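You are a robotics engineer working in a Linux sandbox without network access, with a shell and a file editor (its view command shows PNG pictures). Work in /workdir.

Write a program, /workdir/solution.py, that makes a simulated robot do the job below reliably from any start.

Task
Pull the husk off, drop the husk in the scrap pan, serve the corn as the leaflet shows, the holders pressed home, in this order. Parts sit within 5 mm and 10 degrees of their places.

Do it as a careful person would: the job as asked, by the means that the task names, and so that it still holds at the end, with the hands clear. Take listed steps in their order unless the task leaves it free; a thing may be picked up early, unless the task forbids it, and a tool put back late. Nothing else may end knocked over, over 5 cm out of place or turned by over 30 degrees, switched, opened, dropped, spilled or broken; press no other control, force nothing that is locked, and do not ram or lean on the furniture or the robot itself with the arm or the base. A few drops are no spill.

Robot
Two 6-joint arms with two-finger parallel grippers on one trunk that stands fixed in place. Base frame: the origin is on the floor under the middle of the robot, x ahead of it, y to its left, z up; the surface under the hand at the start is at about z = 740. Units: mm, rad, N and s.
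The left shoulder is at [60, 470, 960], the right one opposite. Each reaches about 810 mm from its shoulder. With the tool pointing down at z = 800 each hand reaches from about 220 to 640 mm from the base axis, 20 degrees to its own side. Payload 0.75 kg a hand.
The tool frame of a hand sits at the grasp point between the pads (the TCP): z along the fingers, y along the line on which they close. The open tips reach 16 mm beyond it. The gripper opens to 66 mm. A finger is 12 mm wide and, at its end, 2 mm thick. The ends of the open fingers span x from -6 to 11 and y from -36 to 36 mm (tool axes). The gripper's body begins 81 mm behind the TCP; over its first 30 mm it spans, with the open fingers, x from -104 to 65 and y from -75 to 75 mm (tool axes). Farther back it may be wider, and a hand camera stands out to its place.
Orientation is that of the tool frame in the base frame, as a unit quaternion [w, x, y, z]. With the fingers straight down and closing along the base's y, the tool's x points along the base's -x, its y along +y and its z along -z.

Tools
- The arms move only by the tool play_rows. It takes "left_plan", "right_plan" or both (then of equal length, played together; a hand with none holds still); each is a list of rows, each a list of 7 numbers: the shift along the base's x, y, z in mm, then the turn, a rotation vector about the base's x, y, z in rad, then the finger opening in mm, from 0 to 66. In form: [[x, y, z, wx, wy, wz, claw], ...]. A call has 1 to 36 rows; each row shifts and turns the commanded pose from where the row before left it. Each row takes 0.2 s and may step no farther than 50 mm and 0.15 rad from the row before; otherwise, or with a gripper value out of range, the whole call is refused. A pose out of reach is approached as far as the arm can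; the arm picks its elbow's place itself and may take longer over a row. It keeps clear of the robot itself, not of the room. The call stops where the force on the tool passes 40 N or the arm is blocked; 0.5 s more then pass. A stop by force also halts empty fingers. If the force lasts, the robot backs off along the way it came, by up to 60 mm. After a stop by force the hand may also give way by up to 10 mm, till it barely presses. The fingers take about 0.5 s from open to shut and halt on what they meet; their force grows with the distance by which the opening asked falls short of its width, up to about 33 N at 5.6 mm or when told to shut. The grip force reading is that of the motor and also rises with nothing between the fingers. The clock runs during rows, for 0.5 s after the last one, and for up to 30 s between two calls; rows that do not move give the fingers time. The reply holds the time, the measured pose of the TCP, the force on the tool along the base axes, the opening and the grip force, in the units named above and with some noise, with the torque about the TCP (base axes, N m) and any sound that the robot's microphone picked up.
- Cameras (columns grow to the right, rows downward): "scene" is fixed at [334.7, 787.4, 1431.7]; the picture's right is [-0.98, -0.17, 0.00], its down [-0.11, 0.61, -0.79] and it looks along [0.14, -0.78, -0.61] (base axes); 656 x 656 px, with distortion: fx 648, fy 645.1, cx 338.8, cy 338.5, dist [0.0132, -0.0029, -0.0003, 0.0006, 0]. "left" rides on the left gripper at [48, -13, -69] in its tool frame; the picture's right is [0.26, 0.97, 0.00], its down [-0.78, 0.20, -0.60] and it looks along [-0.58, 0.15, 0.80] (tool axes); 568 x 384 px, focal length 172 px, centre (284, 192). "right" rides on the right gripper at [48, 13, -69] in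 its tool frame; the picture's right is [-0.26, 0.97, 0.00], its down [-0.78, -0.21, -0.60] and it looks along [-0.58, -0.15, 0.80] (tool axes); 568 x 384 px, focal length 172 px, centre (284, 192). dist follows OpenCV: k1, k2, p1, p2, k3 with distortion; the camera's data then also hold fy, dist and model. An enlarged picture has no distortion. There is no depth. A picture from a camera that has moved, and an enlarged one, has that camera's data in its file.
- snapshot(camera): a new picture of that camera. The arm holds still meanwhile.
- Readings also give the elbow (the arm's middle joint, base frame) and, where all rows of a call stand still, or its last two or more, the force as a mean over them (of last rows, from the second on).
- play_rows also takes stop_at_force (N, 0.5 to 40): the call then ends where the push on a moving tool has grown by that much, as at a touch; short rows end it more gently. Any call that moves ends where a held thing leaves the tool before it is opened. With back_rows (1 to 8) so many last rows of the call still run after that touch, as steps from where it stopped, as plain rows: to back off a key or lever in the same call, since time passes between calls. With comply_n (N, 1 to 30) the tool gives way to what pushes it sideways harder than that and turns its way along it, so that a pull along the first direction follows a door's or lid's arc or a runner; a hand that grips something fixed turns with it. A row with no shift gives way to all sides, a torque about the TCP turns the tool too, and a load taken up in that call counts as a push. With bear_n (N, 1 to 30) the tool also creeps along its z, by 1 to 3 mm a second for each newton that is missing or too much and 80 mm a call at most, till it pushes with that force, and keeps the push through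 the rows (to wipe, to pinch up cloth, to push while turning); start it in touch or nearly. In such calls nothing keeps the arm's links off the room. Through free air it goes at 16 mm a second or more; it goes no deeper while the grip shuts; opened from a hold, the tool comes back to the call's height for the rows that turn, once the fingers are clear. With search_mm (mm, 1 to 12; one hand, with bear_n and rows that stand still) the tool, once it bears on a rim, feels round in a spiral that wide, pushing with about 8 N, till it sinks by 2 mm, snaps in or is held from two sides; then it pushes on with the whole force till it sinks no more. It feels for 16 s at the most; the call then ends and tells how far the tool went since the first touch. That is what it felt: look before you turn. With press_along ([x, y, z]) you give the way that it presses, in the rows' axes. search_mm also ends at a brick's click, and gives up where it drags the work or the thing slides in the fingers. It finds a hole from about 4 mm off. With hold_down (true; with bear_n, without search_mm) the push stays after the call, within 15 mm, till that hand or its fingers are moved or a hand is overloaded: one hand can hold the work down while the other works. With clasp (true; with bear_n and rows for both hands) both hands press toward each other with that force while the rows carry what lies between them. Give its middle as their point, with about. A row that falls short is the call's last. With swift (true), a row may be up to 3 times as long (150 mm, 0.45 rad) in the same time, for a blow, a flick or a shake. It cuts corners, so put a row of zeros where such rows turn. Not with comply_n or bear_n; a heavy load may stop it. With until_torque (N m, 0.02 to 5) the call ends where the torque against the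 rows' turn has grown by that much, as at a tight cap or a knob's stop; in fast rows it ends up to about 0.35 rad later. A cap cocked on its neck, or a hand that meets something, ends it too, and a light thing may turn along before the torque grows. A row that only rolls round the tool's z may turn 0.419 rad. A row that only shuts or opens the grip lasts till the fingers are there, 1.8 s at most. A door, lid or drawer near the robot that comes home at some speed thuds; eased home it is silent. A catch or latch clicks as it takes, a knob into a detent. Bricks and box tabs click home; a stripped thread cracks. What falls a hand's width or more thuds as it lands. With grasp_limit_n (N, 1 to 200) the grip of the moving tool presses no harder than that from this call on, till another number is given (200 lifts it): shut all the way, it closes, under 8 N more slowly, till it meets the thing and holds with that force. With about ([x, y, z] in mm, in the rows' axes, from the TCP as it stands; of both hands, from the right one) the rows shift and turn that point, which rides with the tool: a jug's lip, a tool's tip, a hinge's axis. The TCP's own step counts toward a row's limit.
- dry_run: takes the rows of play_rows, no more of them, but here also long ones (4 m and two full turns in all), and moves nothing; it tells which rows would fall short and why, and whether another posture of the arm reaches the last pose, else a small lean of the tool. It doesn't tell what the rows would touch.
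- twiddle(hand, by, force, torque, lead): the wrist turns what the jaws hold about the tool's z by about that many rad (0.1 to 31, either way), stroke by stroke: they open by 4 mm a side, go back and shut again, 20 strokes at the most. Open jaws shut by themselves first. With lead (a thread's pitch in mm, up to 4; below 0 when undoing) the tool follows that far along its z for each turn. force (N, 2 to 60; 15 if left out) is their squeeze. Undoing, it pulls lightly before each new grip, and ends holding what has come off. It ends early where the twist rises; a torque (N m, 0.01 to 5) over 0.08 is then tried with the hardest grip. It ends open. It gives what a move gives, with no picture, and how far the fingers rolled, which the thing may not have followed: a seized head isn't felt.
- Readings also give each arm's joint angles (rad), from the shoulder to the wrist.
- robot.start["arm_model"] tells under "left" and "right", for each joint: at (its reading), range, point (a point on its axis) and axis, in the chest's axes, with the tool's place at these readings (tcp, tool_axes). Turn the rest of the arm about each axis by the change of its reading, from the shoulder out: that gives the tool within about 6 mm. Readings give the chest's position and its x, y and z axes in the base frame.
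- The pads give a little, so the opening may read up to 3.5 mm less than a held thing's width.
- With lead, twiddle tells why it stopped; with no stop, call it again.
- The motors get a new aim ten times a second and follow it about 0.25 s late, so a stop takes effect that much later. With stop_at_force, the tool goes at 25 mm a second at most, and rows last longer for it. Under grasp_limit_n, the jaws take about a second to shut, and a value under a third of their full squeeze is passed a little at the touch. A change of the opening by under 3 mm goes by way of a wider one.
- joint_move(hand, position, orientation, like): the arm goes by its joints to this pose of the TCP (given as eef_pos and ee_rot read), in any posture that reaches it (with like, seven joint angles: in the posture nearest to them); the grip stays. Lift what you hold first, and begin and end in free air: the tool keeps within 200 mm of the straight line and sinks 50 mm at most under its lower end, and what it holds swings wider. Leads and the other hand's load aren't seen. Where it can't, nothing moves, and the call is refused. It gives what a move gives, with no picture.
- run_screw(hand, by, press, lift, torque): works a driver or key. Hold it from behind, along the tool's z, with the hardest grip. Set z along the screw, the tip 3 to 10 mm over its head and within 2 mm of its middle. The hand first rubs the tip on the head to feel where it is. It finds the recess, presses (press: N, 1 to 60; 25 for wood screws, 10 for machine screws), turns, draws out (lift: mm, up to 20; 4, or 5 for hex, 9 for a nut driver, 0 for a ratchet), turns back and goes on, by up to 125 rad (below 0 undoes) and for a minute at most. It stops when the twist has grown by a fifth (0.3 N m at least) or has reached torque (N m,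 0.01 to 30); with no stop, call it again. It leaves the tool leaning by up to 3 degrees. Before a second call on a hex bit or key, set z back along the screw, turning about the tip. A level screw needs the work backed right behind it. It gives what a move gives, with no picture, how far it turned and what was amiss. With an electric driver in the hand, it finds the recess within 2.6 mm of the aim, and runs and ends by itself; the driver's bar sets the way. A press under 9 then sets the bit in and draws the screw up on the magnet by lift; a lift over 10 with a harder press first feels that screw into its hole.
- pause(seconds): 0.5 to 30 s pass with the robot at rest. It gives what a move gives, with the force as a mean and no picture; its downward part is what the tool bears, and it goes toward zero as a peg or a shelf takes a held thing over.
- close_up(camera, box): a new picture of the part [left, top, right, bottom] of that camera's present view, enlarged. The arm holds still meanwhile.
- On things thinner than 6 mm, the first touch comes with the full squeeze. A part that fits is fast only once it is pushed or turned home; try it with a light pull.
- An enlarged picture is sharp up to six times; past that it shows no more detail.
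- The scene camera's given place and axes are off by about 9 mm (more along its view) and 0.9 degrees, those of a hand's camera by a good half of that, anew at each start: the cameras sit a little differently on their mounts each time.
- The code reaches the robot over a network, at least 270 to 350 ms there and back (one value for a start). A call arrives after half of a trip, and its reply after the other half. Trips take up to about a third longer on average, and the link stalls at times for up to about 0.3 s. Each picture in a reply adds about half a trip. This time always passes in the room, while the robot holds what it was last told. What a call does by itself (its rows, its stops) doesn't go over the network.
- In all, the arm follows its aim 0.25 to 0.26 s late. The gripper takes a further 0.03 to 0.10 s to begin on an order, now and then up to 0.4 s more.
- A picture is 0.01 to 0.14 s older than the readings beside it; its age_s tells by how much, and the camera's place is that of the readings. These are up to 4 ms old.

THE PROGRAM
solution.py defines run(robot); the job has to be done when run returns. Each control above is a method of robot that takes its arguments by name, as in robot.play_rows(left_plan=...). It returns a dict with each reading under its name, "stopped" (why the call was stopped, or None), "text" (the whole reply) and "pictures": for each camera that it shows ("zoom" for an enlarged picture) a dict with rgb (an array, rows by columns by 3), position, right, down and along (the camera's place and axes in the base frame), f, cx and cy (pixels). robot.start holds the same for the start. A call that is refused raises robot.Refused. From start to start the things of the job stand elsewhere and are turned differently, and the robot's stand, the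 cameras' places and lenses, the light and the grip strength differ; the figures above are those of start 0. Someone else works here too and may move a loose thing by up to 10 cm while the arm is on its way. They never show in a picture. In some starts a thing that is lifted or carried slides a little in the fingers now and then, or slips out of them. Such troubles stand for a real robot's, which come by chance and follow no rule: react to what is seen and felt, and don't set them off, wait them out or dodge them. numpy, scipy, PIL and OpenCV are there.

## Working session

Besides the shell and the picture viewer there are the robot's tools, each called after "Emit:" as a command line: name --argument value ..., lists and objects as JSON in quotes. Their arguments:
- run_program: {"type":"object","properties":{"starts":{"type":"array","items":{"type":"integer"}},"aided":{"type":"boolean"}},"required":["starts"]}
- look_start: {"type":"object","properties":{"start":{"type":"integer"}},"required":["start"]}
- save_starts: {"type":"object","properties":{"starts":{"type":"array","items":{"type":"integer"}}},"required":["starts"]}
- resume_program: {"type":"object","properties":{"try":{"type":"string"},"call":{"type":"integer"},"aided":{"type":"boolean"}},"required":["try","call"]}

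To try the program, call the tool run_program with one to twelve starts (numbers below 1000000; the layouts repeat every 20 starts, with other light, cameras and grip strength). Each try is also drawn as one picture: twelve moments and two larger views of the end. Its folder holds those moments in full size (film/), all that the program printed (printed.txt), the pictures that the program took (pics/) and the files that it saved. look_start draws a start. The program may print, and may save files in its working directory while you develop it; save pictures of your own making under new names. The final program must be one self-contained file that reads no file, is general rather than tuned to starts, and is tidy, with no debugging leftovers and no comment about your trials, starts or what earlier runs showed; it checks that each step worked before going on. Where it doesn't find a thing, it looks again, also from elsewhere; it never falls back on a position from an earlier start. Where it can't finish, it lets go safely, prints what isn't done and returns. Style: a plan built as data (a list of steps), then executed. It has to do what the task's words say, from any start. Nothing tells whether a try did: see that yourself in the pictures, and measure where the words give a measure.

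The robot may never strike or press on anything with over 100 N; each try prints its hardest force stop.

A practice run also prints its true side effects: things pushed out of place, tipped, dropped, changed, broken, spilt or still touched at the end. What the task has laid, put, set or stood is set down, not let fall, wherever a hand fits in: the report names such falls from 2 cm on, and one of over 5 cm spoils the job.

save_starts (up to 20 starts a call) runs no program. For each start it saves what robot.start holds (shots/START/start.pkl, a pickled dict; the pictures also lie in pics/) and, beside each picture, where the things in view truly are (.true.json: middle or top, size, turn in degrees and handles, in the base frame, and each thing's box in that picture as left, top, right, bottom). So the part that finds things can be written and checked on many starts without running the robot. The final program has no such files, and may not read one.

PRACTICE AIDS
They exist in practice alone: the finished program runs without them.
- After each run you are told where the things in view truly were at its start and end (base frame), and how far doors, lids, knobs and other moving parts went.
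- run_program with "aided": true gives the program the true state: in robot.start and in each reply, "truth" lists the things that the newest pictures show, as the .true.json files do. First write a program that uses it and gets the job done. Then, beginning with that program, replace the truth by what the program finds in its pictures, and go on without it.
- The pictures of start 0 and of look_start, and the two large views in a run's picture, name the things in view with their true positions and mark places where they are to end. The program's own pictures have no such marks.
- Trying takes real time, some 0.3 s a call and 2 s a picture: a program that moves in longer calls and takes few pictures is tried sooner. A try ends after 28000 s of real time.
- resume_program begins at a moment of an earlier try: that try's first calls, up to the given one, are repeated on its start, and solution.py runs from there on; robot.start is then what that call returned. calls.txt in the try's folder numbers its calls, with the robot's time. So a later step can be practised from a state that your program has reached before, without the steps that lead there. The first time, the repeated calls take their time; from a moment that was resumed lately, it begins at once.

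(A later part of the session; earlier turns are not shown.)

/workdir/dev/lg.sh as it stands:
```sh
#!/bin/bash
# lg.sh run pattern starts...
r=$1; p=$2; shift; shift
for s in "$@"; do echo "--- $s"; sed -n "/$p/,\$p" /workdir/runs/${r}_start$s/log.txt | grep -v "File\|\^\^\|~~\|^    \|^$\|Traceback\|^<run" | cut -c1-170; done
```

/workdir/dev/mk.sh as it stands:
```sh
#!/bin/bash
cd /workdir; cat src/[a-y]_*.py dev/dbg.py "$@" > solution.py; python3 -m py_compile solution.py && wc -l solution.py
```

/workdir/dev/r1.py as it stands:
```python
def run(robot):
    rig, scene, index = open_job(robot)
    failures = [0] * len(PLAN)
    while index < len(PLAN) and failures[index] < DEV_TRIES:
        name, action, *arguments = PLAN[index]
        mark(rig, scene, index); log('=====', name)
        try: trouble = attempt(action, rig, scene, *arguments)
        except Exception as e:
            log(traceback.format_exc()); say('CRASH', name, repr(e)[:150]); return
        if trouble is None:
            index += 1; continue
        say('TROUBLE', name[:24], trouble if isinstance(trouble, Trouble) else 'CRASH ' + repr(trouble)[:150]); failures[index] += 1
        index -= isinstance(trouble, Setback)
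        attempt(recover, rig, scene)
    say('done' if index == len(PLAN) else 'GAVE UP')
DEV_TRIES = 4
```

Emit:
run_program --starts '[120,121,122,123,124,125,126,127,128,129]' --aided false

```text
start 120: the program ran to its end; ended at 845 s after 465 calls; force stops 0; side effects: none; picture: runs/033_start120/film.png
truly, at the start (base frame, mm): husk middle [330.0, 315.0, 778.0], turned -91.0 degrees; scrap pan inside top [529.0, -292.0, 744.0], turned 90.0 degrees; corn server middle [456.0, -31.0, 749.0], turned -87.0 degrees; trimmed cob middle [330.0, 248.0, 778.0], turned 91.0 degrees; trimmed cob middle [407.0, 257.0, 774.0], turned -95.0 degrees; trimmed cob middle [484.0, 257.0, 774.0], turned -95.0 degrees; trimmed cob middle [561.0, 257.0, 774.0], turned -96.0 degrees; butter crock middle [373.0, -386.0, 770.0], turned -94.0 degrees; corn holder middle [364.0, -182.0, 786.0], turned -94.0 degrees; corn holder middle [360.0, -228.0, 786.0], turned -94.0 degrees; corn holder middle [357.0, -274.0, 786.0], turned -94.0 degrees; corn holder middle [354.0, -319.0, 786.0], turned -94.0 degrees; corn holder middle [412.0, -185.0, 786.0], turned -94.0 degrees; corn holder middle [408.0, -231.0, 786.0], turned -94.0 degrees; corn holder middle [405.0, -277.0, 786.0], turned -94.0 degrees; corn holder middle [402.0, -323.0, 786.0], turned -94.0 degrees
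truly, at the end (base frame, mm): husk middle [527.0, -287.0, 771.0], turned -178.0 degrees; scrap pan inside top [529.0, -292.0, 744.0], turned 90.0 degrees; corn server middle [439.0, 2.0, 749.0], turned -88.0 degrees; trimmed cob middle [312.0, -1.0, 770.0], turned 2.0 degrees; trimmed cob middle [377.0, -4.0, 770.0], turned -114.0 degrees; trimmed cob middle [441.0, 2.0, 770.0], turned 2.0 degrees; trimmed cob middle [505.0, 3.0, 770.0], turned 1.0 degrees; butter crock middle [573.0, 8.0, 766.0], turned -126.0 degrees; corn holder middle [315.0, -86.0, 770.0], turned -178.0 degrees; corn holder middle [380.0, -89.0, 770.0], turned -178.0 degrees; corn holder middle [444.0, -83.0, 770.0], turned -178.0 degrees; corn holder middle [507.0, -82.0, 770.0], turned -178.0 degrees; corn holder middle [310.0, 84.0, 770.0], turned -2.0 degrees; corn holder middle [374.0, 81.0, 770.0], turned 1.0 degrees; corn holder middle [437.0, 87.0, 770.0], turned 2.0 degrees; corn holder middle [502.0, 88.0, 770.0], turned 131.0 degrees
Done.

start 121: the program ran to its end; ended at 704 s after 386 calls; force stops 0; side effects: none; picture: runs/033_start121/film.png
truly, at the start (base frame, mm): husk middle [336.0, 329.0, 778.0], turned -96.0 degrees; scrap pan inside top [527.0, -286.0, 744.0], turned 80.0 degrees; corn server middle [455.0, 10.0, 749.0], turned -94.0 degrees; trimmed cob middle [330.0, 262.0, 778.0], turned 86.0 degrees; trimmed cob middle [408.0, 265.0, 774.0], turned -100.0 degrees; trimmed cob middle [484.0, 258.0, 774.0], turned -100.0 degrees; trimmed cob middle [561.0, 252.0, 774.0], turned -100.0 degrees; butter crock middle [354.0, -389.0, 770.0], turned -93.0 degrees; corn holder middle [341.0, -185.0, 786.0], turned -93.0 degrees; corn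 holder middle [339.0, -231.0, 786.0], turned -93.0 degrees; corn holder middle [336.0, -277.0, 786.0], turned -93.0 degrees; corn holder middle [334.0, -323.0, 786.0], turned -93.0 degrees; corn holder middle [389.0, -188.0, 786.0], turned -93.0 degrees; corn holder middle [387.0, -234.0, 786.0], turned -93.0 degrees; corn holder middle [384.0, -279.0, 786.0], turned -93.0 degrees; corn holder middle [382.0, -325.0, 786.0], turned -93.0 degrees
truly, at the end (base frame, mm): husk middle [527.0, -284.0, 771.0], turned -9.0 degrees; scrap pan inside top [527.0, -286.0, 744.0], turned 80.0 degrees; corn server middle [445.0, 20.0, 749.0], turned -93.0 degrees; trimmed cob middle [319.0, 27.0, 770.0], turned -126.0 degrees; trimmed cob middle [383.0, 23.0, 770.0], turned -3.0 degrees; trimmed cob middle [447.0, 19.0, 770.0], turned -134.0 degrees; trimmed cob middle [510.0, 11.0, 770.0], turned 177.0 degrees; butter crock middle [354.0, -389.0, 770.0], turned -93.0 degrees; corn holder middle [314.0, -58.0, 770.0], turned 177.0 degrees; corn holder middle [378.0, -61.0, 770.0], turned 176.0 degrees; corn holder middle [442.0, -66.0, 770.0], turned 176.0 degrees; corn holder middle [334.0, -323.0, 786.0], turned -93.0 degrees; corn holder middle [323.0, 111.0, 770.0], turned -4.0 degrees; corn holder middle [452.0, 104.0, 770.0], turned 176.0 degrees; corn holder middle [382.0, -325.0, 786.0], turned -93.0 degrees; holder board middle [360.0, -291.0, 758.0], turned -93.0 degrees
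Trouble at 'lay cob 3 in its groove': the cob does not lie in the middle of its groove
Trouble at 'lay cob 4 in its groove': the cob does not lie in the middle of its groove
Trouble at 'lay cob 4 in its groove': no cob is within reach
Trouble at 'lay cob 4 in its groove': no cob is within reach
Trouble at 'lay cob 4 in its groove': no cob is within reach
Trouble at 'lay cob 4 in its groove': no cob is within reach
Trouble at 'lay cob 4 in its groove': no cob is within reach
Trouble at 'lay cob 4 in its groove': no cob is within reach
Trouble at 'lay cob 4 in its groove': no cob is within reach
Not done: lay cob 4 in its groove; press the holders of cob 4 home; set the butter crock in the ring

start 122: the program ran to its end; ended at 912 s after 495 calls; force stops 0; side effects: none; picture: runs/033_start122/film.png
truly, at the start (base frame, mm): husk middle [330.0, 315.0, 778.0], turned -91.0 degrees; scrap pan inside top [524.0, -285.0, 744.0], turned 92.0 degrees; corn server middle [433.0, 5.0, 749.0], turned -88.0 degrees; trimmed cob middle [330.0, 248.0, 778.0], turned 91.0 degrees; trimmed cob middle [407.0, 257.0, 774.0], turned -95.0 degrees; trimmed cob middle [484.0, 257.0, 774.0], turned -95.0 degrees; trimmed cob middle [561.0, 257.0, 774.0], turned -96.0 degrees; butter crock middle [368.0, -376.0, 770.0], turned -89.0 degrees; corn holder middle [340.0, -173.0, 786.0], turned -89.0 degrees; corn holder middle [341.0, -219.0, 786.0], turned -89.0 degrees; corn holder middle [342.0, -265.0, 786.0], turned -89.0 degrees; corn holder middle [343.0, -311.0, 786.0], turned -89.0 degrees; corn holder middle [388.0, -172.0, 786.0], turned -89.0 degrees; corn holder middle [389.0, -218.0, 786.0], turned -89.0 degrees; corn holder middle [390.0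, -264.0, 786.0], turned -89.0 degrees; corn holder middle [391.0, -310.0, 786.0], turned -89.0 degrees
truly, at the end (base frame, mm): husk middle [522.0, -280.0, 770.0], turned 94.0 degrees; scrap pan inside top [524.0, -285.0, 744.0], turned 92.0 degrees; corn server middle [433.0, 5.0, 749.0], turned -88.0 degrees; trimmed cob middle [308.0, -1.0, 771.0], turned 4.0 degrees; trimmed cob middle [372.0, 3.0, 770.0], turned -177.0 degrees; trimmed cob middle [434.0, 6.0, 770.0], turned -113.0 degrees; trimmed cob middle [498.0, 10.0, 770.0], turned -115.0 degrees; butter crock middle [567.0, 11.0, 766.0], turned -64.0 degrees; corn holder middle [313.0, -86.0, 770.0], turned -177.0 degrees; corn holder middle [377.0, -82.0, 770.0], turned -177.0 degrees; corn holder middle [439.0, -79.0, 770.0], turned -177.0 degrees; corn holder middle [502.0, -75.0, 770.0], turned -178.0 degrees; corn holder middle [368.0, 88.0, 770.0], turned 2.0 degrees; corn holder middle [430.0, 91.0, 770.0], turned 3.0 degrees; corn holder middle [494.0, 95.0, 770.0], turned 5.0 degrees; holder board middle [367.0, -278.0, 758.0], turned -89.0 degrees
Trouble at 'lay cob 1 in its groove': the cob does not lie in the middle of its groove
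Done.

start 123: the program ran to its end; ended at 882 s after 463 calls; force stops 0; side effects: none; picture: runs/033_start123/film.png
truly, at the start (base frame, mm): husk middle [330.0, 315.0, 778.0], turned -91.0 degrees; scrap pan inside top [530.0, -290.0, 744.0], turned 90.0 degrees; corn server middle [455.0, 18.0, 749.0], turned -100.0 degrees; trimmed cob middle [330.0, 248.0, 778.0], turned 91.0 degrees; trimmed cob middle [407.0, 257.0, 774.0], turned -95.0 degrees; trimmed cob middle [484.0, 257.0, 774.0], turned -95.0 degrees; trimmed cob middle [561.0, 257.0, 774.0], turned -96.0 degrees; butter crock middle [374.0, -391.0, 770.0], turned -94.0 degrees; corn holder middle [362.0, -187.0, 786.0], turned -94.0 degrees; corn holder middle [360.0, -233.0, 786.0], turned -94.0 degrees; corn holder middle [357.0, -278.0, 786.0], turned -94.0 degrees; corn holder middle [354.0, -324.0, 786.0], turned -94.0 degrees; corn holder middle [410.0, -190.0, 786.0], turned -94.0 degrees; corn holder middle [408.0, -236.0, 786.0], turned -94.0 degrees; corn holder middle [405.0, -281.0, 786.0], turned -94.0 degrees; corn holder middle [402.0, -327.0, 786.0], turned -94.0 degrees
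truly, at the end (base frame, mm): husk middle [527.0, -286.0, 771.0], turned -180.0 degrees; scrap pan inside top [530.0, -290.0, 744.0], turned 90.0 degrees; corn server middle [437.0, 27.0, 749.0], turned -98.0 degrees; trimmed cob middle [312.0, 45.0, 770.0], turned -123.0 degrees; trimmed cob middle [376.0, 36.0, 770.0], turned -7.0 degrees; trimmed cob middle [438.0, 25.0, 770.0], turned -8.0 degrees; trimmed cob middle [503.0, 15.0, 771.0], turned -9.0 degrees; butter crock middle [570.0, 11.0, 766.0], turned -98.0 degrees; corn holder middle [300.0, -39.0, 770.0], turned 172.0 degrees; corn holder middle [365.0, -48.0, 770.0], turned 173.0 degrees; corn holder middle [427.0, -59.0, 770.0], turned 172.0 degrees; corn holder middle [490.0, -69.0, 771.0], turned 171.0 degrees; corn holder middle [323.0, 129.0, 770.0], turned -165.0 degrees; corn holder middle [387.0, 120.0, 770.0], turned 174.0 degrees; corn holder middle [450.0, 109.0, 770.0], turned 173.0 degrees; corn holder middle [516.0, 99.0, 770.0], turned 172.0 degrees
Done.

start 124: the program ran to its end; ended at 944 s after 512 calls; force stops 0; side effects: none; picture: runs/033_start124/film.png
truly, at the start (base frame, mm): husk middle [326.0, 312.0, 778.0], turned -88.0 degrees; scrap pan inside top [521.0, -291.0, 744.0], turned 94.0 degrees; corn server middle [441.0, -19.0, 749.0], turned -82.0 degrees; trimmed cob middle [330.0, 245.0, 778.0], turned 94.0 degrees; trimmed cob middle [406.0, 258.0, 774.0], turned -92.0 degrees; trimmed cob middle [483.0, 262.0, 774.0], turned -92.0 degrees; trimmed cob middle [560.0, 266.0, 774.0], turned -93.0 degrees; butter crock middle [365.0, -388.0, 770.0], turned -90.0 degrees; corn holder middle [341.0, -185.0, 786.0], turned -90.0 degrees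; corn holder middle [341.0, -231.0, 786.0], turned -90.0 degrees; corn holder middle [341.0, -277.0, 786.0], turned -90.0 degrees; corn holder middle [341.0, -323.0, 786.0], turned -90.0 degrees; corn holder middle [389.0, -185.0, 786.0], turned -90.0 degrees; corn holder middle [389.0, -231.0, 786.0], turned -90.0 degrees; corn holder middle [389.0, -277.0, 786.0], turned -90.0 degrees; corn holder middle [389.0, -323.0, 786.0], turned -90.0 degrees
truly, at the end (base frame, mm): husk middle [520.0, -285.0, 771.0], turned 94.0 degrees; scrap pan inside top [521.0, -291.0, 744.0], turned 94.0 degrees; corn server middle [435.0, 3.0, 749.0], turned -82.0 degrees; trimmed cob middle [310.0, -15.0, 770.0], turned 8.0 degrees; trimmed cob middle [373.0, -7.0, 771.0], turned 7.0 degrees; trimmed cob middle [436.0, 3.0, 770.0], turned -29.0 degrees; trimmed cob middle [500.0, 10.0, 770.0], turned 8.0 degrees; butter crock middle [568.0, 22.0, 766.0], turned -62.0 degrees; corn holder middle [321.0, -100.0, 770.0], turned -172.0 degrees; corn holder middle [385.0, -92.0, 770.0], turned -172.0 degrees; corn holder middle [448.0, -81.0, 770.0], turned -172.0 degrees; corn holder middle [512.0, -74.0, 770.0], turned -172.0 degrees; corn holder middle [425.0, 88.0, 770.0], turned 8.0 degrees; corn holder middle [488.0, 94.0, 770.0], turned 11.0 degrees; holder board middle [365.0, -290.0, 758.0], turned -90.0 degrees; cob board middle [442.0, 298.0, 748.0], turned -87.0 degrees
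Trouble at 'lay cob 4 in its groove': the cob does not lie in the middle of its groove
Done.

start 125: the program ran to its end; ended at 1223 s after 803 calls; force stops 0; side effects: none; picture: runs/033_start125/film.png
truly, at the start (base frame, mm): husk middle [330.0, 315.0, 778.0], turned -91.0 degrees; scrap pan inside top [529.0, -263.0, 744.0], turned 87.0 degrees; corn server middle [441.0, 15.0, 749.0], turned -81.0 degrees; trimmed cob middle [330.0, 248.0, 778.0], turned 91.0 degrees; trimmed cob middle [407.0, 257.0, 774.0], turned -95.0 degrees; trimmed cob middle [484.0, 257.0, 774.0], turned -95.0 degrees; trimmed cob middle [561.0, 257.0, 774.0], turned -96.0 degrees; butter crock middle [376.0, -374.0, 770.0], turned -86.0 degrees; corn holder middle [338.0, -173.0, 786.0], turned -86.0 degrees; corn holder middle [341.0, -219.0, 786.0], turned -86.0 degrees; corn holder middle [344.0, -264.0, 786.0], turned -86.0 degrees; corn holder middle [347.0, -310.0, 786.0], turned -86.0 degrees; corn holder middle [386.0, -170.0, 786.0], turned -86.0 degrees; corn holder middle [389.0, -215.0, 786.0], turned -86.0 degrees; corn holder middle [392.0, -261.0, 786.0], turned -86.0 degrees; corn holder middle [395.0, -307.0, 786.0], turned -86.0 degrees
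truly, at the end (base frame, mm): husk middle [527.0, -257.0, 771.0], turned 1.0 degrees; scrap pan inside top [529.0, -263.0, 744.0], turned 87.0 degrees; corn server middle [436.0, 27.0, 749.0], turned -80.0 degrees; trimmed cob middle [312.0, 5.0, 770.0], turned -116.0 degrees; trimmed cob middle [375.0, 16.0, 770.0], turned -116.0 degrees; trimmed cob middle [440.0, 26.0, 771.0], turned 10.0 degrees; butter crock middle [328.0, 212.0, 774.0], turned -25.0 degrees; corn holder middle [327.0, -79.0, 770.0], turned -170.0 degrees; corn holder middle [389.0, -68.0, 770.0], turned -170.0 degrees; corn holder middle [297.0, 89.0, 770.0], turned -170.0 degrees; corn holder middle [426.0, 110.0, 771.0], turned -171.0 degrees; holder board middle [371.0, -276.0, 758.0], turned -86.0 degrees; cob board middle [445.0, 295.0, 748.0], turned -90.0 degrees; scrap pan middle [529.0, -263.0, 765.0], turned -93.0 degrees
Trouble at 'set the butter crock in the ring': a move was cut short: stopped in row 10 (left hand): the held thing left the tool; the commanded pose is now the measured one
Trouble at 'set the butter crock in the ring': a move was cut short: stopped in row 11 (left hand): the held thing left the tool; the commanded pose is now the measured one
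Trouble at 'set the butter crock in the ring': no crock was found
Trouble at 'set the butter crock in the ring': no crock was found
Trouble at 'set the butter crock in the ring': no crock was found
Trouble at 'set the butter crock in the ring': no crock was found
Trouble at 'set the butter crock in the ring': no crock was found
Trouble at 'set the butter crock in the ring': no crock was found
Not done: set the butter crock in the ring

start 126: the program ran to its end; ended at 717 s after 380 calls; force stops 0; side effects: none; picture: runs/033_start126/film.png
truly, at the start (base frame, mm): husk middle [330.0, 315.0, 778.0], turned -91.0 degrees; scrap pan inside top [530.0, -290.0, 744.0], turned 90.0 degrees; corn server middle [438.0, 7.0, 749.0], turned -85.0 degrees; trimmed cob middle [330.0, 248.0, 778.0], turned 90.0 degrees; trimmed cob middle [407.0, 257.0, 774.0], turned -96.0 degrees; trimmed cob middle [484.0, 256.0, 774.0], turned -96.0 degrees; trimmed cob middle [561.0, 256.0, 774.0], turned -96.0 degrees; butter crock middle [355.0, -387.0, 770.0], turned -99.0 degrees; corn holder middle [363.0, -182.0, 786.0], turned -99.0 degrees; corn holder middle [355.0, -228.0, 786.0], turned -99.0 degrees; corn holder middle [348.0, -273.0, 786.0], turned -99.0 degrees; corn holder middle [341.0, -319.0, 786.0], turned -99.0 degrees; corn holder middle [410.0, -190.0, 786.0], turned -99.0 degrees; corn holder middle [403.0, -235.0, 786.0], turned -99.0 degrees; corn holder middle [396.0, -281.0, 786.0], turned -99.0 degrees; corn holder middle [389.0, -326.0, 786.0], turned -99.0 degrees
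truly, at the end (base frame, mm): husk middle [529.0, -289.0, 771.0], turned 3.0 degrees; scrap pan inside top [530.0, -290.0, 744.0], turned 90.0 degrees; corn server middle [438.0, 7.0, 749.0], turned -85.0 degrees; trimmed cob middle [312.0, -3.0, 770.0], turned -121.0 degrees; trimmed cob middle [376.0, -1.0, 770.0], turned 5.0 degrees; trimmed cob middle [442.0, 9.0, 770.0], turned -121.0 degrees; trimmed cob middle [505.0, 7.0, 771.0], turned -174.0 degrees; butter crock middle [355.0, -388.0, 770.0], turned -99.0 degrees; corn holder middle [320.0, -88.0, 770.0], turned -175.0 degrees; corn holder middle [383.0, -86.0, 770.0], turned -175.0 degrees; corn holder middle [448.0, -76.0, 770.0], turned -175.0 degrees; corn holder middle [341.0, -320.0, 786.0], turned -99.0 degrees; corn holder middle [304.0, 81.0, 770.0], turned -173.0 degrees; corn holder middle [368.0, 84.0, 770.0], turned 2.0 degrees; corn holder middle [435.0, 93.0, 770.0], turned -179.0 degrees; corn holder middle [389.0, -327.0, 786.0], turned -99.0 degrees
Trouble at 'lay cob 4 in its groove': the cob does not lie in the middle of its groove
Trouble at 'lay cob 4 in its groove': no cob is within reach
Trouble at 'lay cob 4 in its groove': no cob is within reach
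Trouble at 'lay cob 4 in its groove': no cob is within reach
Trouble at 'lay cob 4 in its groove': no cob is within reach
Trouble at 'lay cob 4 in its groove': no cob is within reach
Trouble at 'lay cob 4 in its groove': no cob is within reach
Trouble at 'lay cob 4 in its groove': no cob is within reach
Not done: lay cob 4 in its groove; press the holders of cob 4 home; set the butter crock in the ring

start 127: the program ran to its end; ended at 449 s after 280 calls; force stops 0; side effects: none; picture: runs/033_start127/film.png
truly, at the start (base frame, mm): husk middle [330.0, 315.0, 778.0], turned -91.0 degrees; scrap pan inside top [528.0, -280.0, 744.0], turned 89.0 degrees; corn server middle [451.0, 12.0, 749.0], turned -75.0 degrees; trimmed cob middle [330.0, 248.0, 778.0], turned 91.0 degrees; trimmed cob middle [407.0, 257.0, 774.0], turned -95.0 degrees; trimmed cob middle [484.0, 257.0, 774.0], turned -95.0 degrees; trimmed cob middle [561.0, 257.0, 774.0], turned -96.0 degrees; butter crock middle [352.0, -391.0, 770.0], turned -94.0 degrees; corn holder middle [344.0, -187.0, 786.0], turned -94.0 degrees; corn holder middle [341.0, -233.0, 786.0], turned -94.0 degrees; corn holder middle [337.0, -279.0, 786.0], turned -94.0 degrees; corn holder middle [334.0, -325.0, 786.0], turned -94.0 degrees; corn holder middle [392.0, -191.0, 786.0], turned -94.0 degrees; corn holder middle [389.0, -237.0, 786.0], turned -94.0 degrees; corn holder middle [385.0, -283.0, 786.0], turned -94.0 degrees; corn holder middle [381.0, -328.0, 786.0], turned -94.0 degrees
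truly, at the end (base frame, mm): husk middle [527.0, -276.0, 771.0], turned 0.0 degrees; scrap pan inside top [528.0, -280.0, 744.0], turned 89.0 degrees; corn server middle [451.0, 12.0, 749.0], turned -75.0 degrees; trimmed cob middle [330.0, -19.0, 770.0], turned -134.0 degrees; trimmed cob middle [393.0, -5.0, 770.0], turned -134.0 degrees; trimmed cob middle [484.0, 257.0, 774.0], turned -37.0 degrees; trimmed cob middle [561.0, 257.0, 774.0], turned -37.0 degrees; butter crock middle [352.0, -391.0, 770.0], turned -95.0 degrees; corn holder middle [353.0, -101.0, 770.0], turned -165.0 degrees; corn holder middle [341.0, -233.0, 786.0], turned -95.0 degrees; corn holder middle [337.0, -279.0, 786.0], turned -95.0 degrees; corn holder middle [334.0, -325.0, 786.0], turned -95.0 degrees; corn holder middle [308.0, 63.0, 770.0], turned 24.0 degrees; corn holder middle [389.0, -237.0, 786.0], turned -95.0 degrees; corn holder middle [385.0, -283.0, 786.0], turned -95.0 degrees; corn holder middle [382.0, -329.0, 786.0], turned -95.0 degrees
Trouble at 'press the holders of cob 2 home': the holders do not stand as they did
Trouble at 'press the holders of cob 2 home': the holders do not stand as they did
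Trouble at 'press the holders of cob 2 home': the holders do not stand as they did
Trouble at 'press the holders of cob 2 home': the holders do not stand as they did
Trouble at 'press the holders of cob 2 home': the right hand missed the holder
Trouble at 'press the holders of cob 2 home': the right hand missed the holder
Trouble at 'press the holders of cob 2 home': the right hand missed the holder
Trouble at 'press the holders of cob 2 home': the right hand missed the holder
Not done: press the holders of cob 2 home; lay cob 3 in its groove; press the holders of cob 3 home; lay cob 4 in its groove; press the holders of cob 4 home; set the butter crock in the ring

start 128: the program ran to its end; ended at 901 s after 477 calls; force stops 0; side effects: none; picture: runs/033_start128/film.png
truly, at the start (base frame, mm): husk middle [335.0, 336.0, 778.0], turned -96.0 degrees; scrap pan inside top [530.0, -290.0, 744.0], turned 90.0 degrees; corn server middle [440.0, 10.0, 749.0], turned -99.0 degrees; trimmed cob middle [329.0, 269.0, 778.0], turned 85.0 degrees; trimmed cob middle [407.0, 271.0, 774.0], turned -101.0 degrees; trimmed cob middle [484.0, 264.0, 774.0], turned -101.0 degrees; trimmed cob middle [560.0, 257.0, 774.0], turned -101.0 degrees; butter crock middle [334.0, -376.0, 770.0], turned -103.0 degrees; corn holder middle [358.0, -173.0, 786.0], turned -103.0 degrees; corn holder middle [347.0, -218.0, 786.0], turned -103.0 degrees; corn holder middle [337.0, -263.0, 786.0], turned -103.0 degrees; corn holder middle [326.0, -308.0, 786.0], turned -103.0 degrees; corn holder middle [405.0, -184.0, 786.0], turned -103.0 degrees; corn holder middle [394.0, -229.0, 786.0], turned -103.0 degrees; corn holder middle [383.0, -274.0, 786.0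], turned -103.0 degrees; corn holder middle [373.0, -319.0, 786.0], turned -103.0 degrees
truly, at the end (base frame, mm): husk middle [531.0, -286.0, 771.0], turned 1.0 degrees; scrap pan inside top [530.0, -290.0, 744.0], turned 90.0 degrees; corn server middle [430.0, 27.0, 749.0], turned -98.0 degrees; trimmed cob middle [305.0, 45.0, 770.0], turned -8.0 degrees; trimmed cob middle [368.0, 36.0, 770.0], turned -8.0 degrees; trimmed cob middle [431.0, 26.0, 770.0], turned -8.0 degrees; trimmed cob middle [495.0, 18.0, 770.0], turned -8.0 degrees; butter crock middle [562.0, 8.0, 766.0], turned -129.0 degrees; corn holder middle [292.0, -39.0, 770.0], turned 171.0 degrees; corn holder middle [355.0, -49.0, 770.0], turned 172.0 degrees; corn holder middle [419.0, -58.0, 770.0], turned 172.0 degrees; corn holder middle [482.0, -66.0, 770.0], turned 172.0 degrees; corn holder middle [317.0, 130.0, 770.0], turned -18.0 degrees; corn holder middle [380.0, 120.0, 770.0], turned -180.0 degrees; corn holder middle [444.0, 110.0, 770.0], turned -169.0 degrees; corn holder middle [507.0, 102.0, 770.0], turned 170.0 degrees
Done.

start 129: the program ran to its end; ended at 905 s after 480 calls; force stops 0; side effects: none; picture: runs/033_start129/film.png
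truly, at the start (base frame, mm): husk middle [332.0, 333.0, 778.0], turned -93.0 degrees; scrap pan inside top [525.0, -280.0, 744.0], turned 96.0 degrees; corn server middle [460.0, -1.0, 749.0], turned -95.0 degrees; trimmed cob middle [330.0, 266.0, 778.0], turned 89.0 degrees; trimmed cob middle [408.0, 273.0, 774.0], turned -97.0 degrees; trimmed cob middle [485.0, 270.0, 774.0], turned -97.0 degrees; trimmed cob middle [562.0, 268.0, 774.0], turned -97.0 degrees; butter crock middle [365.0, -388.0, 770.0], turned -90.0 degrees; corn holder middle [341.0, -185.0, 786.0], turned -90.0 degrees; corn holder middle [341.0, -231.0, 786.0], turned -90.0 degrees; corn holder middle [341.0, -277.0, 786.0], turned -90.0 degrees; corn holder middle [341.0, -323.0, 786.0], turned -90.0 degrees; corn holder middle [389.0, -185.0, 786.0], turned -90.0 degrees; corn holder middle [389.0, -231.0, 786.0], turned -90.0 degrees; corn holder middle [389.0, -277.0, 786.0], turned -90.0 degrees; corn holder middle [389.0, -323.0, 786.0], turned -90.0 degrees
truly, at the end (base frame, mm): husk middle [524.0, -273.0, 772.0], turned 102.0 degrees; scrap pan inside top [525.0, -280.0, 744.0], turned 96.0 degrees; corn server middle [441.0, 23.0, 749.0], turned -94.0 degrees; trimmed cob middle [316.0, 32.0, 770.0], turned -4.0 degrees; trimmed cob middle [379.0, 28.0, 770.0], turned -4.0 degrees; trimmed cob middle [443.0, 22.0, 770.0], turned -4.0 degrees; trimmed cob middle [507.0, 16.0, 771.0], turned -5.0 degrees; butter crock middle [575.0, 12.0, 766.0], turned 33.0 degrees; corn holder middle [309.0, -53.0, 770.0], turned 175.0 degrees; corn holder middle [374.0, -57.0, 770.0], turned 176.0 degrees; corn holder middle [436.0, -63.0, 770.0], turned 176.0 degrees; corn holder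 middle [500.0, -69.0, 771.0], turned 175.0 degrees; corn holder middle [322.0, 117.0, 770.0], turned 177.0 degrees; corn holder middle [385.0, 113.0, 770.0], turned -169.0 degrees; corn holder middle [449.0, 107.0, 770.0], turned -8.0 degrees; corn holder middle [514.0, 101.0, 771.0], turned 164.0 degrees
Done.
```

View /workdir/runs/033_start125/film.png

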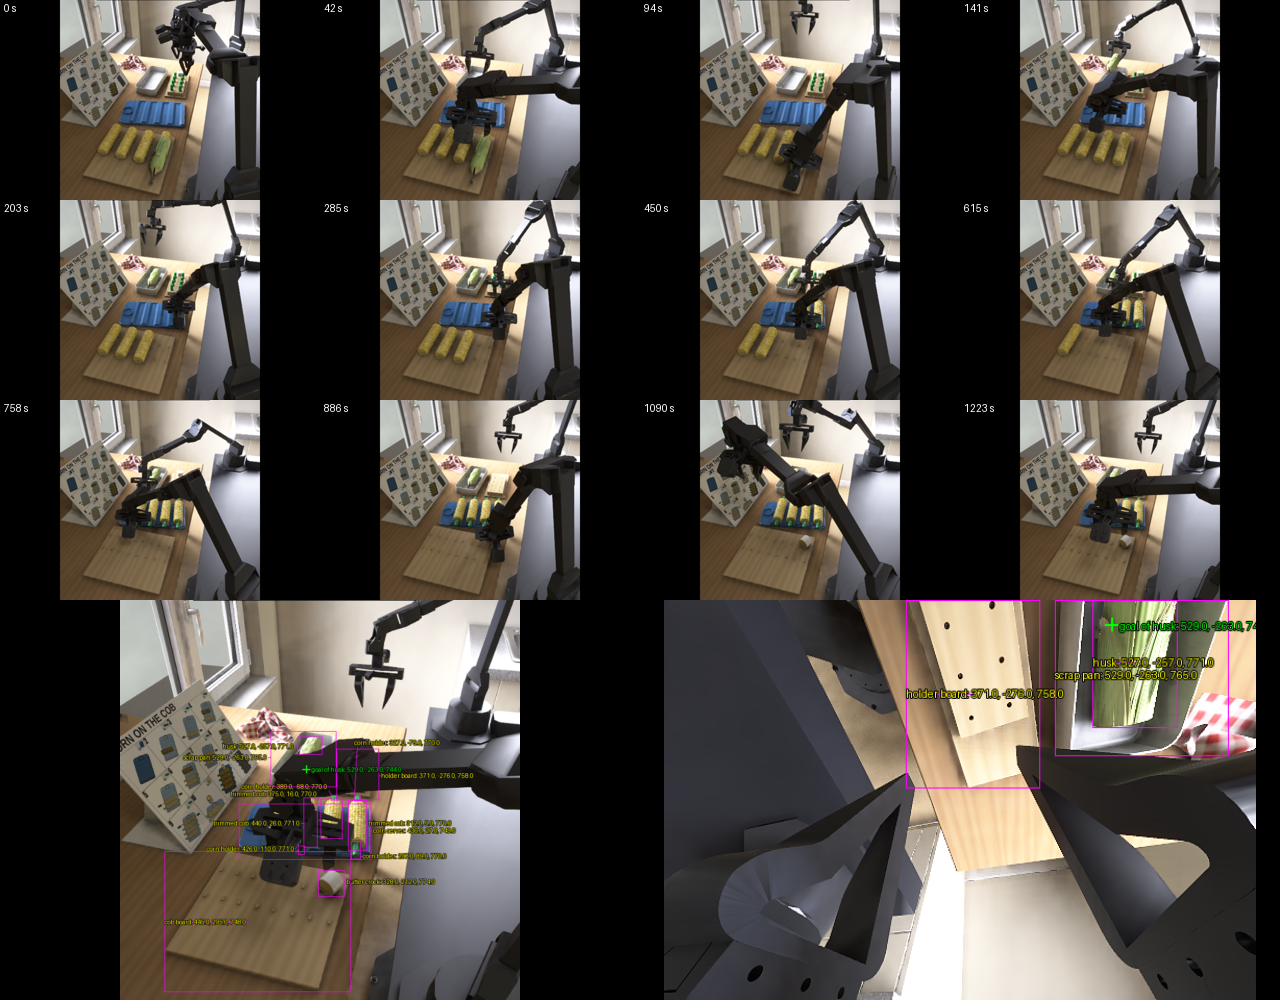

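```bash
cd /workdir; ls runs/033_start125 | head; ls runs/033_start125/pics | wc -l; grep -n "left the tool" runs/033_start125/calls.txt | cut -c1-200; sed -n 1,3p runs/033_start125/calls.txt | cut -c1-200; dev/mk.sh dev/r1.py
```

```text
calls.txt
film
film.png
pics
printed.txt
solution.py
716
1 2.1 s joint_move
2 4.0 s joint_move
3 6.6 s play_rows
2615 solution.py
```

Emit:
run_program --starts '[121,125,126,127]' --aided true

```text
start 121: the program ran to its end; ended at 908 s after 500 calls; force stops 0; side effects: none; picture: runs/034_start121/film.png
truly, at the start (base frame, mm): husk middle [336.0, 329.0, 778.0], turned -96.0 degrees; scrap pan inside top [527.0, -286.0, 744.0], turned 80.0 degrees; corn server middle [455.0, 10.0, 749.0], turned -94.0 degrees; trimmed cob middle [330.0, 262.0, 778.0], turned 86.0 degrees; trimmed cob middle [408.0, 265.0, 774.0], turned -100.0 degrees; trimmed cob middle [484.0, 258.0, 774.0], turned -100.0 degrees; trimmed cob middle [561.0, 252.0, 774.0], turned -100.0 degrees; butter crock middle [354.0, -389.0, 770.0], turned -93.0 degrees; corn holder middle [341.0, -185.0, 786.0], turned -93.0 degrees; corn holder middle [339.0, -231.0, 786.0], turned -93.0 degrees; corn holder middle [336.0, -277.0, 786.0], turned -93.0 degrees; corn holder middle [334.0, -323.0, 786.0], turned -93.0 degrees; corn holder middle [389.0, -188.0, 786.0], turned -93.0 degrees; corn holder middle [387.0, -234.0, 786.0], turned -93.0 degrees; corn holder middle [384.0, -279.0, 786.0], turned -93.0 degrees; corn holder middle [382.0, -325.0, 786.0], turned -93.0 degrees
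truly, at the end (base frame, mm): husk middle [525.0, -279.0, 771.0], turned 169.0 degrees; scrap pan inside top [527.0, -286.0, 744.0], turned 80.0 degrees; corn server middle [446.0, 19.0, 749.0], turned -94.0 degrees; trimmed cob middle [321.0, 27.0, 771.0], turned -4.0 degrees; trimmed cob middle [384.0, 24.0, 770.0], turned -121.0 degrees; trimmed cob middle [449.0, 19.0, 770.0], turned -121.0 degrees; trimmed cob middle [512.0, 15.0, 770.0], turned -3.0 degrees; butter crock middle [580.0, 12.0, 766.0], turned -89.0 degrees; corn holder middle [315.0, -58.0, 770.0], turned 176.0 degrees; corn holder middle [379.0, -61.0, 770.0], turned 176.0 degrees; corn holder middle [443.0, -66.0, 770.0], turned 176.0 degrees; corn holder middle [507.0, -70.0, 770.0], turned 177.0 degrees; corn holder middle [327.0, 112.0, 770.0], turned 177.0 degrees; corn holder middle [454.0, 104.0, 770.0], turned 177.0 degrees; corn holder middle [517.0, 100.0, 771.0], turned 175.0 degrees; holder board middle [360.0, -291.0, 758.0], turned -93.0 degrees
[482s #261] TROUBLE press the holders of cob the holder is not where it was
[666s #362] TROUBLE lay cob 4 in its groove the cob does not lie in the middle of its groove
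[908s #500] done

start 125: the program ran to its end; ended at 948 s after 515 calls; force stops 0; side effects: none; picture: runs/034_start125/film.png
truly, at the start (base frame, mm): husk middle [330.0, 315.0, 778.0], turned -91.0 degrees; scrap pan inside top [529.0, -263.0, 744.0], turned 87.0 degrees; corn server middle [441.0, 15.0, 749.0], turned -81.0 degrees; trimmed cob middle [330.0, 248.0, 778.0], turned 91.0 degrees; trimmed cob middle [407.0, 257.0, 774.0], turned -95.0 degrees; trimmed cob middle [484.0, 257.0, 774.0], turned -95.0 degrees; trimmed cob middle [561.0, 257.0, 774.0], turned -96.0 degrees; butter crock middle [376.0, -374.0, 770.0], turned -86.0 degrees; corn holder middle [338.0, -173.0, 786.0], turned -86.0 degrees; corn holder middle [341.0, -219.0, 786.0], turned -86.0 degrees; corn holder middle [344.0, -264.0, 786.0], turned -86.0 degrees; corn holder middle [347.0, -310.0, 786.0], turned -86.0 degrees; corn holder middle [386.0, -170.0, 786.0], turned -86.0 degrees; corn holder middle [389.0, -215.0, 786.0], turned -86.0 degrees; corn holder middle [392.0, -261.0, 786.0], turned -86.0 degrees; corn holder middle [395.0, -307.0, 786.0], turned -86.0 degrees
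truly, at the end (base frame, mm): husk middle [526.0, -259.0, 771.0], turned 180.0 degrees; scrap pan inside top [529.0, -263.0, 744.0], turned 87.0 degrees; corn server middle [435.0, 31.0, 749.0], turned -81.0 degrees; trimmed cob middle [311.0, 12.0, 770.0], turned -107.0 degrees; trimmed cob middle [374.0, 20.0, 771.0], turned 9.0 degrees; trimmed cob middle [437.0, 31.0, 771.0], turned 9.0 degrees; trimmed cob middle [500.0, 42.0, 770.0], turned -106.0 degrees; butter crock middle [565.0, 54.0, 766.0], turned 20.0 degrees; corn holder middle [326.0, -72.0, 770.0], turned -170.0 degrees; corn holder middle [387.0, -65.0, 770.0], turned -171.0 degrees; corn holder middle [451.0, -53.0, 770.0], turned -171.0 degrees; corn holder middle [515.0, -42.0, 770.0], turned -171.0 degrees; corn holder middle [296.0, 96.0, 770.0], turned 3.0 degrees; corn holder middle [424.0, 115.0, 771.0], turned 9.0 degrees; corn holder middle [486.0, 126.0, 770.0], turned 10.0 degrees; holder board middle [371.0, -276.0, 758.0], turned -86.0 degrees
[947s #515] done

start 126: the program ran to its end; ended at 898 s after 463 calls; force stops 0; side effects: none; picture: runs/034_start126/film.png
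truly, at the start (base frame, mm): husk middle [330.0, 315.0, 778.0], turned -91.0 degrees; scrap pan inside top [530.0, -290.0, 744.0], turned 90.0 degrees; corn server middle [438.0, 7.0, 749.0], turned -85.0 degrees; trimmed cob middle [330.0, 248.0, 778.0], turned 90.0 degrees; trimmed cob middle [407.0, 257.0, 774.0], turned -96.0 degrees; trimmed cob middle [484.0, 256.0, 774.0], turned -96.0 degrees; trimmed cob middle [561.0, 256.0, 774.0], turned -96.0 degrees; butter crock middle [355.0, -387.0, 770.0], turned -99.0 degrees; corn holder middle [363.0, -182.0, 786.0], turned -99.0 degrees; corn holder middle [355.0, -228.0, 786.0], turned -99.0 degrees; corn holder middle [348.0, -273.0, 786.0], turned -99.0 degrees; corn holder middle [341.0, -319.0, 786.0], turned -99.0 degrees; corn holder middle [410.0, -190.0, 786.0], turned -99.0 degrees; corn holder middle [403.0, -235.0, 786.0], turned -99.0 degrees; corn holder middle [396.0, -281.0, 786.0], turned -99.0 degrees; corn holder middle [389.0, -326.0, 786.0], turned -99.0 degrees
truly, at the end (base frame, mm): husk middle [526.0, -286.0, 771.0], turned 2.0 degrees; scrap pan inside top [530.0, -290.0, 744.0], turned 90.0 degrees; corn server middle [438.0, 7.0, 749.0], turned -85.0 degrees; trimmed cob middle [313.0, -4.0, 770.0], turned -110.0 degrees; trimmed cob middle [376.0, 1.0, 770.0], turned 5.0 degrees; trimmed cob middle [440.0, 7.0, 770.0], turned -109.0 degrees; trimmed cob middle [505.0, 12.0, 771.0], turned 5.0 degrees; butter crock middle [571.0, 21.0, 766.0], turned -91.0 degrees; corn holder middle [320.0, -89.0, 770.0], turned -175.0 degrees; corn holder middle [383.0, -84.0, 770.0], turned -175.0 degrees; corn holder middle [447.0, -78.0, 770.0], turned -175.0 degrees; corn holder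 middle [512.0, -72.0, 770.0], turned -175.0 degrees; corn holder middle [306.0, 80.0, 770.0], turned 0.0 degrees; corn holder middle [369.0, 85.0, 770.0], turned 4.0 degrees; corn holder middle [432.0, 92.0, 770.0], turned 4.0 degrees; corn holder middle [498.0, 97.0, 771.0], turned 6.0 degrees
[897s #463] done

start 127: the program ran to its end; ended at 395 s after 238 calls; force stops 0; side effects: none; picture: runs/034_start127/film.png
truly, at the start (base frame, mm): husk middle [330.0, 315.0, 778.0], turned -91.0 degrees; scrap pan inside top [528.0, -280.0, 744.0], turned 89.0 degrees; corn server middle [451.0, 12.0, 749.0], turned -75.0 degrees; trimmed cob middle [330.0, 248.0, 778.0], turned 91.0 degrees; trimmed cob middle [407.0, 257.0, 774.0], turned -95.0 degrees; trimmed cob middle [484.0, 257.0, 774.0], turned -95.0 degrees; trimmed cob middle [561.0, 257.0, 774.0], turned -96.0 degrees; butter crock middle [352.0, -391.0, 770.0], turned -94.0 degrees; corn holder middle [344.0, -187.0, 786.0], turned -94.0 degrees; corn holder middle [341.0, -233.0, 786.0], turned -94.0 degrees; corn holder middle [337.0, -279.0, 786.0], turned -94.0 degrees; corn holder middle [334.0, -325.0, 786.0], turned -94.0 degrees; corn holder middle [392.0, -191.0, 786.0], turned -94.0 degrees; corn holder middle [389.0, -237.0, 786.0], turned -94.0 degrees; corn holder middle [385.0, -283.0, 786.0], turned -94.0 degrees; corn holder middle [381.0, -328.0, 786.0], turned -94.0 degrees
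truly, at the end (base frame, mm): husk middle [529.0, -277.0, 770.0], turned 0.0 degrees; scrap pan inside top [528.0, -280.0, 744.0], turned 89.0 degrees; corn server middle [451.0, 12.0, 749.0], turned -75.0 degrees; trimmed cob middle [330.0, -21.0, 770.0], turned -130.0 degrees; trimmed cob middle [394.0, -6.0, 770.0], turned -132.0 degrees; trimmed cob middle [484.0, 257.0, 774.0], turned -41.0 degrees; trimmed cob middle [561.0, 257.0, 774.0], turned -41.0 degrees; butter crock middle [352.0, -391.0, 770.0], turned -94.0 degrees; corn holder middle [353.0, -103.0, 770.0], turned -165.0 degrees; corn holder middle [341.0, -233.0, 786.0], turned -94.0 degrees; corn holder middle [337.0, -279.0, 786.0], turned -95.0 degrees; corn holder middle [334.0, -325.0, 786.0], turned -94.0 degrees; corn holder middle [308.0, 61.0, 770.0], turned 9.0 degrees; corn holder middle [389.0, -237.0, 786.0], turned -94.0 degrees; corn holder middle [385.0, -283.0, 786.0], turned -95.0 degrees; corn holder middle [381.0, -329.0, 786.0], turned -94.0 degrees
[336s #178] TROUBLE press the holders of cob the holders do not stand as they did
[355s #199] TROUBLE press the holders of cob the holders do not stand as they did
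[374s #218] TROUBLE press the holders of cob the holders do not stand as they did
[393s #237] TROUBLE press the holders of cob the holders do not stand as they did
[395s #238] GAVE UP
```

```bash
cd /workdir; dev/lg.sh 034 "holders of cob 2" 127 | head -36; grep -n "holders \[" runs/034_start127/log.txt; echo; dev/lg.sh 034 "lay cob 4" 121 | grep -v " down " | head -30;  dev/lg.sh 034 "holders of cob 3" 121 | head -12
```

```text
--- 127
[329s #175] ===== press the holders of cob 2 home
[336s #178] see holder v045 [(0.4), (0.44), (0.35)] [-26.3 102.6   0. ]
[336s #178] TROUBLE press the holders of cob the holders do not stand as they did
[338s #179] ===== press the holders of cob 2 home
[341s #182] search holder v047 [(0.57), (0.36), (0.5), (0.47), (0.19), (0.23), (0.19), (0.05), (0.16), (0.74), (0.45), (0.35), (0.3), (0.16), (0.09), (0.14), (0.16), (0.0
[341s #183] confirm holder 0.65 [ 341.6 -233.8  776. ] [0. 0. 1.]
[341s #184] confirm holder 0.6 [ 338.  -279.7  776. ] [0. 0. 1.]
[341s #185] confirm holder 0.62 [ 334.3 -326.5  776. ] [-0.  0.  1.]
[341s #186] confirm holder 0.37 [ 359.6 -120.   776. ] [-0.  0.  1.]
[341s #187] confirm holder 0.23 [ 389.8 -239.1  776. ] [ 0. -0.  1.]
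[341s #187] search holder v046 [(0.55), (0.34), (0.29), (0.35), (0.49), (0.2), (0.1), (0.17), (0.21), (0.0), (0.59), (0.43), (0.29), (0.26), (0.16), (0.5), (0.26), (0.32)
[341s #188] confirm holder 0.38 [ 356.2 -104.2  776. ] [0. 0. 1.]
[341s #189] confirm holder 0.28 [ 373.7 -239.5  786. ] [-1. -0. -0.]
[341s #190] confirm holder 0.37 [ 359.8 -120.2  776. ] [0. 0. 1.]
[341s #191] confirm holder 0.14 [ 345.  -288.5  786. ] [-1.  0. -0.]
[350s #194] search holder v058 [(0.23), (0.59), (0.57), (0.6), (0.52), (0.57), (0.43), (0.23), (0.22), (0.17), (0.14), (0.09), (0.22), (0.15), (0.34), (0.37), (0.38), (0.
[350s #195] confirm holder 0.66 [ 385.9 -283.8  776. ] [0. 0. 1.]
[350s #196] confirm holder 0.7 [ 389.2 -237.9  776. ] [ 0. -0.  1.]
[350s #197] confirm holder 0.57 [ 382.4 -329.6  776. ] [0. 0. 1.]
[355s #199] see holder v062 [(0.39), (0.46), (0.4)] [-24.8 104.8   0. ]
[355s #199] TROUBLE press the holders of cob the holders do not stand as they did
[357s #200] ===== press the holders of cob 2 home
[360s #203] search holder v064 [(0.55), (0.36), (0.51), (0.51), (0.2), (0.21), (0.14), (0.05), (0.23), (0.72), (0.34), (0.36), (0.31), (0.17), (0.12), (0.08), (0.07)]
[360s #204] confirm holder 0.67 [ 341.8 -234.1  776. ] [0. 0. 1.]
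[360s #205] confirm holder 0.6 [ 334.5 -326.5  776. ] [-0.  0.  1.]
[360s #206] confirm holder 0.59 [ 338.2 -280.1  776. ] [0. 0. 1.]
[360s #207] confirm holder 0.37 [ 359.  -120.7  776. ] [-0.  0.  1.]
[360s #207] search holder v063 [(0.55), (0.36), (0.3), (0.36), (0.38), (0.19), (0.05), (0.19), (0.6), (0.37), (0.3), (0.24), (0.2), (0.55), (0.29), (0.31), (0.29), (0.34)
[360s #208] confirm holder 0.34 [ 356.2 -104.3  776. ] [0. 0. 1.]
[360s #209] confirm holder 0.29 [ 373.6 -243.7  786. ] [-1.   0.1 -0. ]
[360s #210] confirm holder 0.37 [ 358.9 -120.6  776. ] [-0. -0.  1.]
[368s #213] search holder v073 [(0.24), (0.65), (0.58), (0.58), (0.57), (0.47), (0.43), (0.2), (0.21), (0.14), (0.24), (0.13), (0.11), (0.0), (0.37), (0.37), (0.37), (0.3
[368s #214] confirm holder 0.69 [ 388.9 -237.9  776. ] [ 0. -0.  1.]
[368s #215] confirm holder 0.68 [ 385.7 -283.8  776. ] [0. 0. 1.]
[368s #216] confirm holder 0.57 [ 382.1 -329.6  776. ] [0. 0. 1.]
4:[77s #32] holders [(0.49), (0.42), (0.39), (0.32), (0.29), (0.22), (0.54), (0.25)] [ 528.2 -281.8  740. ]
5:[79s #34] holders [(0.44), (0.45), (0.46), (0.44), (0.42), (0.45), (0.43), (0.45)] [ 528.2 -281.8  740. ]

--- 121
[597s #329] ===== lay cob 4 in its groove
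[607s #331] see cob v084 [(0.89)] [-0.4  2.5  0.1]
[618s #337] shut left cob 43.6 [-1.7 -0.  -2.3]
[626s #339] server v085 0.51 17 [ 0.  -2.6  0.9 -0.1 -0.   1.3]
[630s #341] server v086 0.41 141 [ 0.9 -1.3  1.2 -0.  -0.1  0.5]
[638s #344] server v087 0.57 176 [ 0.6  1.6  0.6 -0.  -0.1 -0. ]
[646s #347] server v088 0.36 16 [-0.6 -1.1  0.8 -0.  -0.   0.1]
[646s #347] held cob v088 0.82 [-0.5  0.3 -0.9] 62.0
[666s #361] server v089 0.49 49 [-0.6  0.2 -0.3  0.  -0.   0.1]
[666s #362] see cob v090 [(0.92)] [-0.4 -4.4  0.3]
[666s #362] cob off [-0.6 -0.5] -4.633175843050175
[666s #362] TROUBLE lay cob 4 in its groove the cob does not lie in the middle of its groove
[671s #364] ===== lay cob 4 in its groove
[672s #366] see cob v091 [(0.94)] [ 0.1 -0.7  0.3]
[684s #373] shut left cob 43.6 [-1.7  0.2 -0.5]
[686s #375] server v092 0.36 17 [ 0.1 -0.1  1.2 -0.  -0.1 -0.2]
[686s #375] held cob v092 0.85 [-0.1  0.3 -1.8] 61.0
[706s #389] server v093 0.43 42 [-0.6  0.2 -0.3 -0.   0.   0.3]
[706s #390] see cob v094 [(0.91)] [ 0.5 -3.2  0.3]
[706s #390] cob off [-1.4 -1.1] -3.6467160571842143
[706s #390] ===== press the holders of cob 4 home
[710s #392] see holder v095 [(0.42), (0.42), (0.04)] [-1.2 -3.9 -0. ]
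[715s #395] shut right holder 15.0 [-0.6  1.2 -0. ]
[731s #400] see holder v096 [(0.74)] [ 0.1 -0.2 -3.5]
[735s #402] shut left holder 14.8 [ 0.1 -0.4 -0.4]
[741s #406] see holder v097 [(0.37), (0.37), (0.08)] [-0.3 -0.6 -0. ]
[751s #409] shut right holder 14.6 [ 1.6  1.5 -0.1]
[760s #412] held holder v098 0.79 [ 1.5  0.2 -4. ] 69.0
[760s #412] wrist [ 0.  0. 57.] [17.3  0.2 10.8]
--- 121
[478s #259] ===== press the holders of cob 3 home
[482s #261] see holder v065 [(0.31), (0.42), (0.5)] []
[482s #261] TROUBLE press the holders of cob the holder is not where it was
[485s #263] ===== press the holders of cob 3 home
[488s #266] search holder v067 [(0.71), (0.57), (0.58), (0.59), (0.55), (0.25), (0.03), (0.07), (0.02), (0.04), (0.02), (0.11), (0.39), (0.39), (0.32), (0.52), (0.2), (0.
[488s #267] confirm holder 0.67 [ 381.7 -280.4  776. ] [0. 0. 1.]
[493s #269] see holder v069 [(0.45), (0.45), (0.44)] [ 0.4 -0.6 -0. ]
[498s #272] shut right holder 15.0 [-0.6  0.5 -0.4]
[513s #277] see holder v070 [(0.79)] [-0.8  0.  -3.1]
[519s #280] shut left holder 14.6 [ 0.9 -1.3 -0.3]
[525s #284] see holder v071 [(0.35), (0.55), (0.35)] [-0.3 -0.8 -0. ]
```

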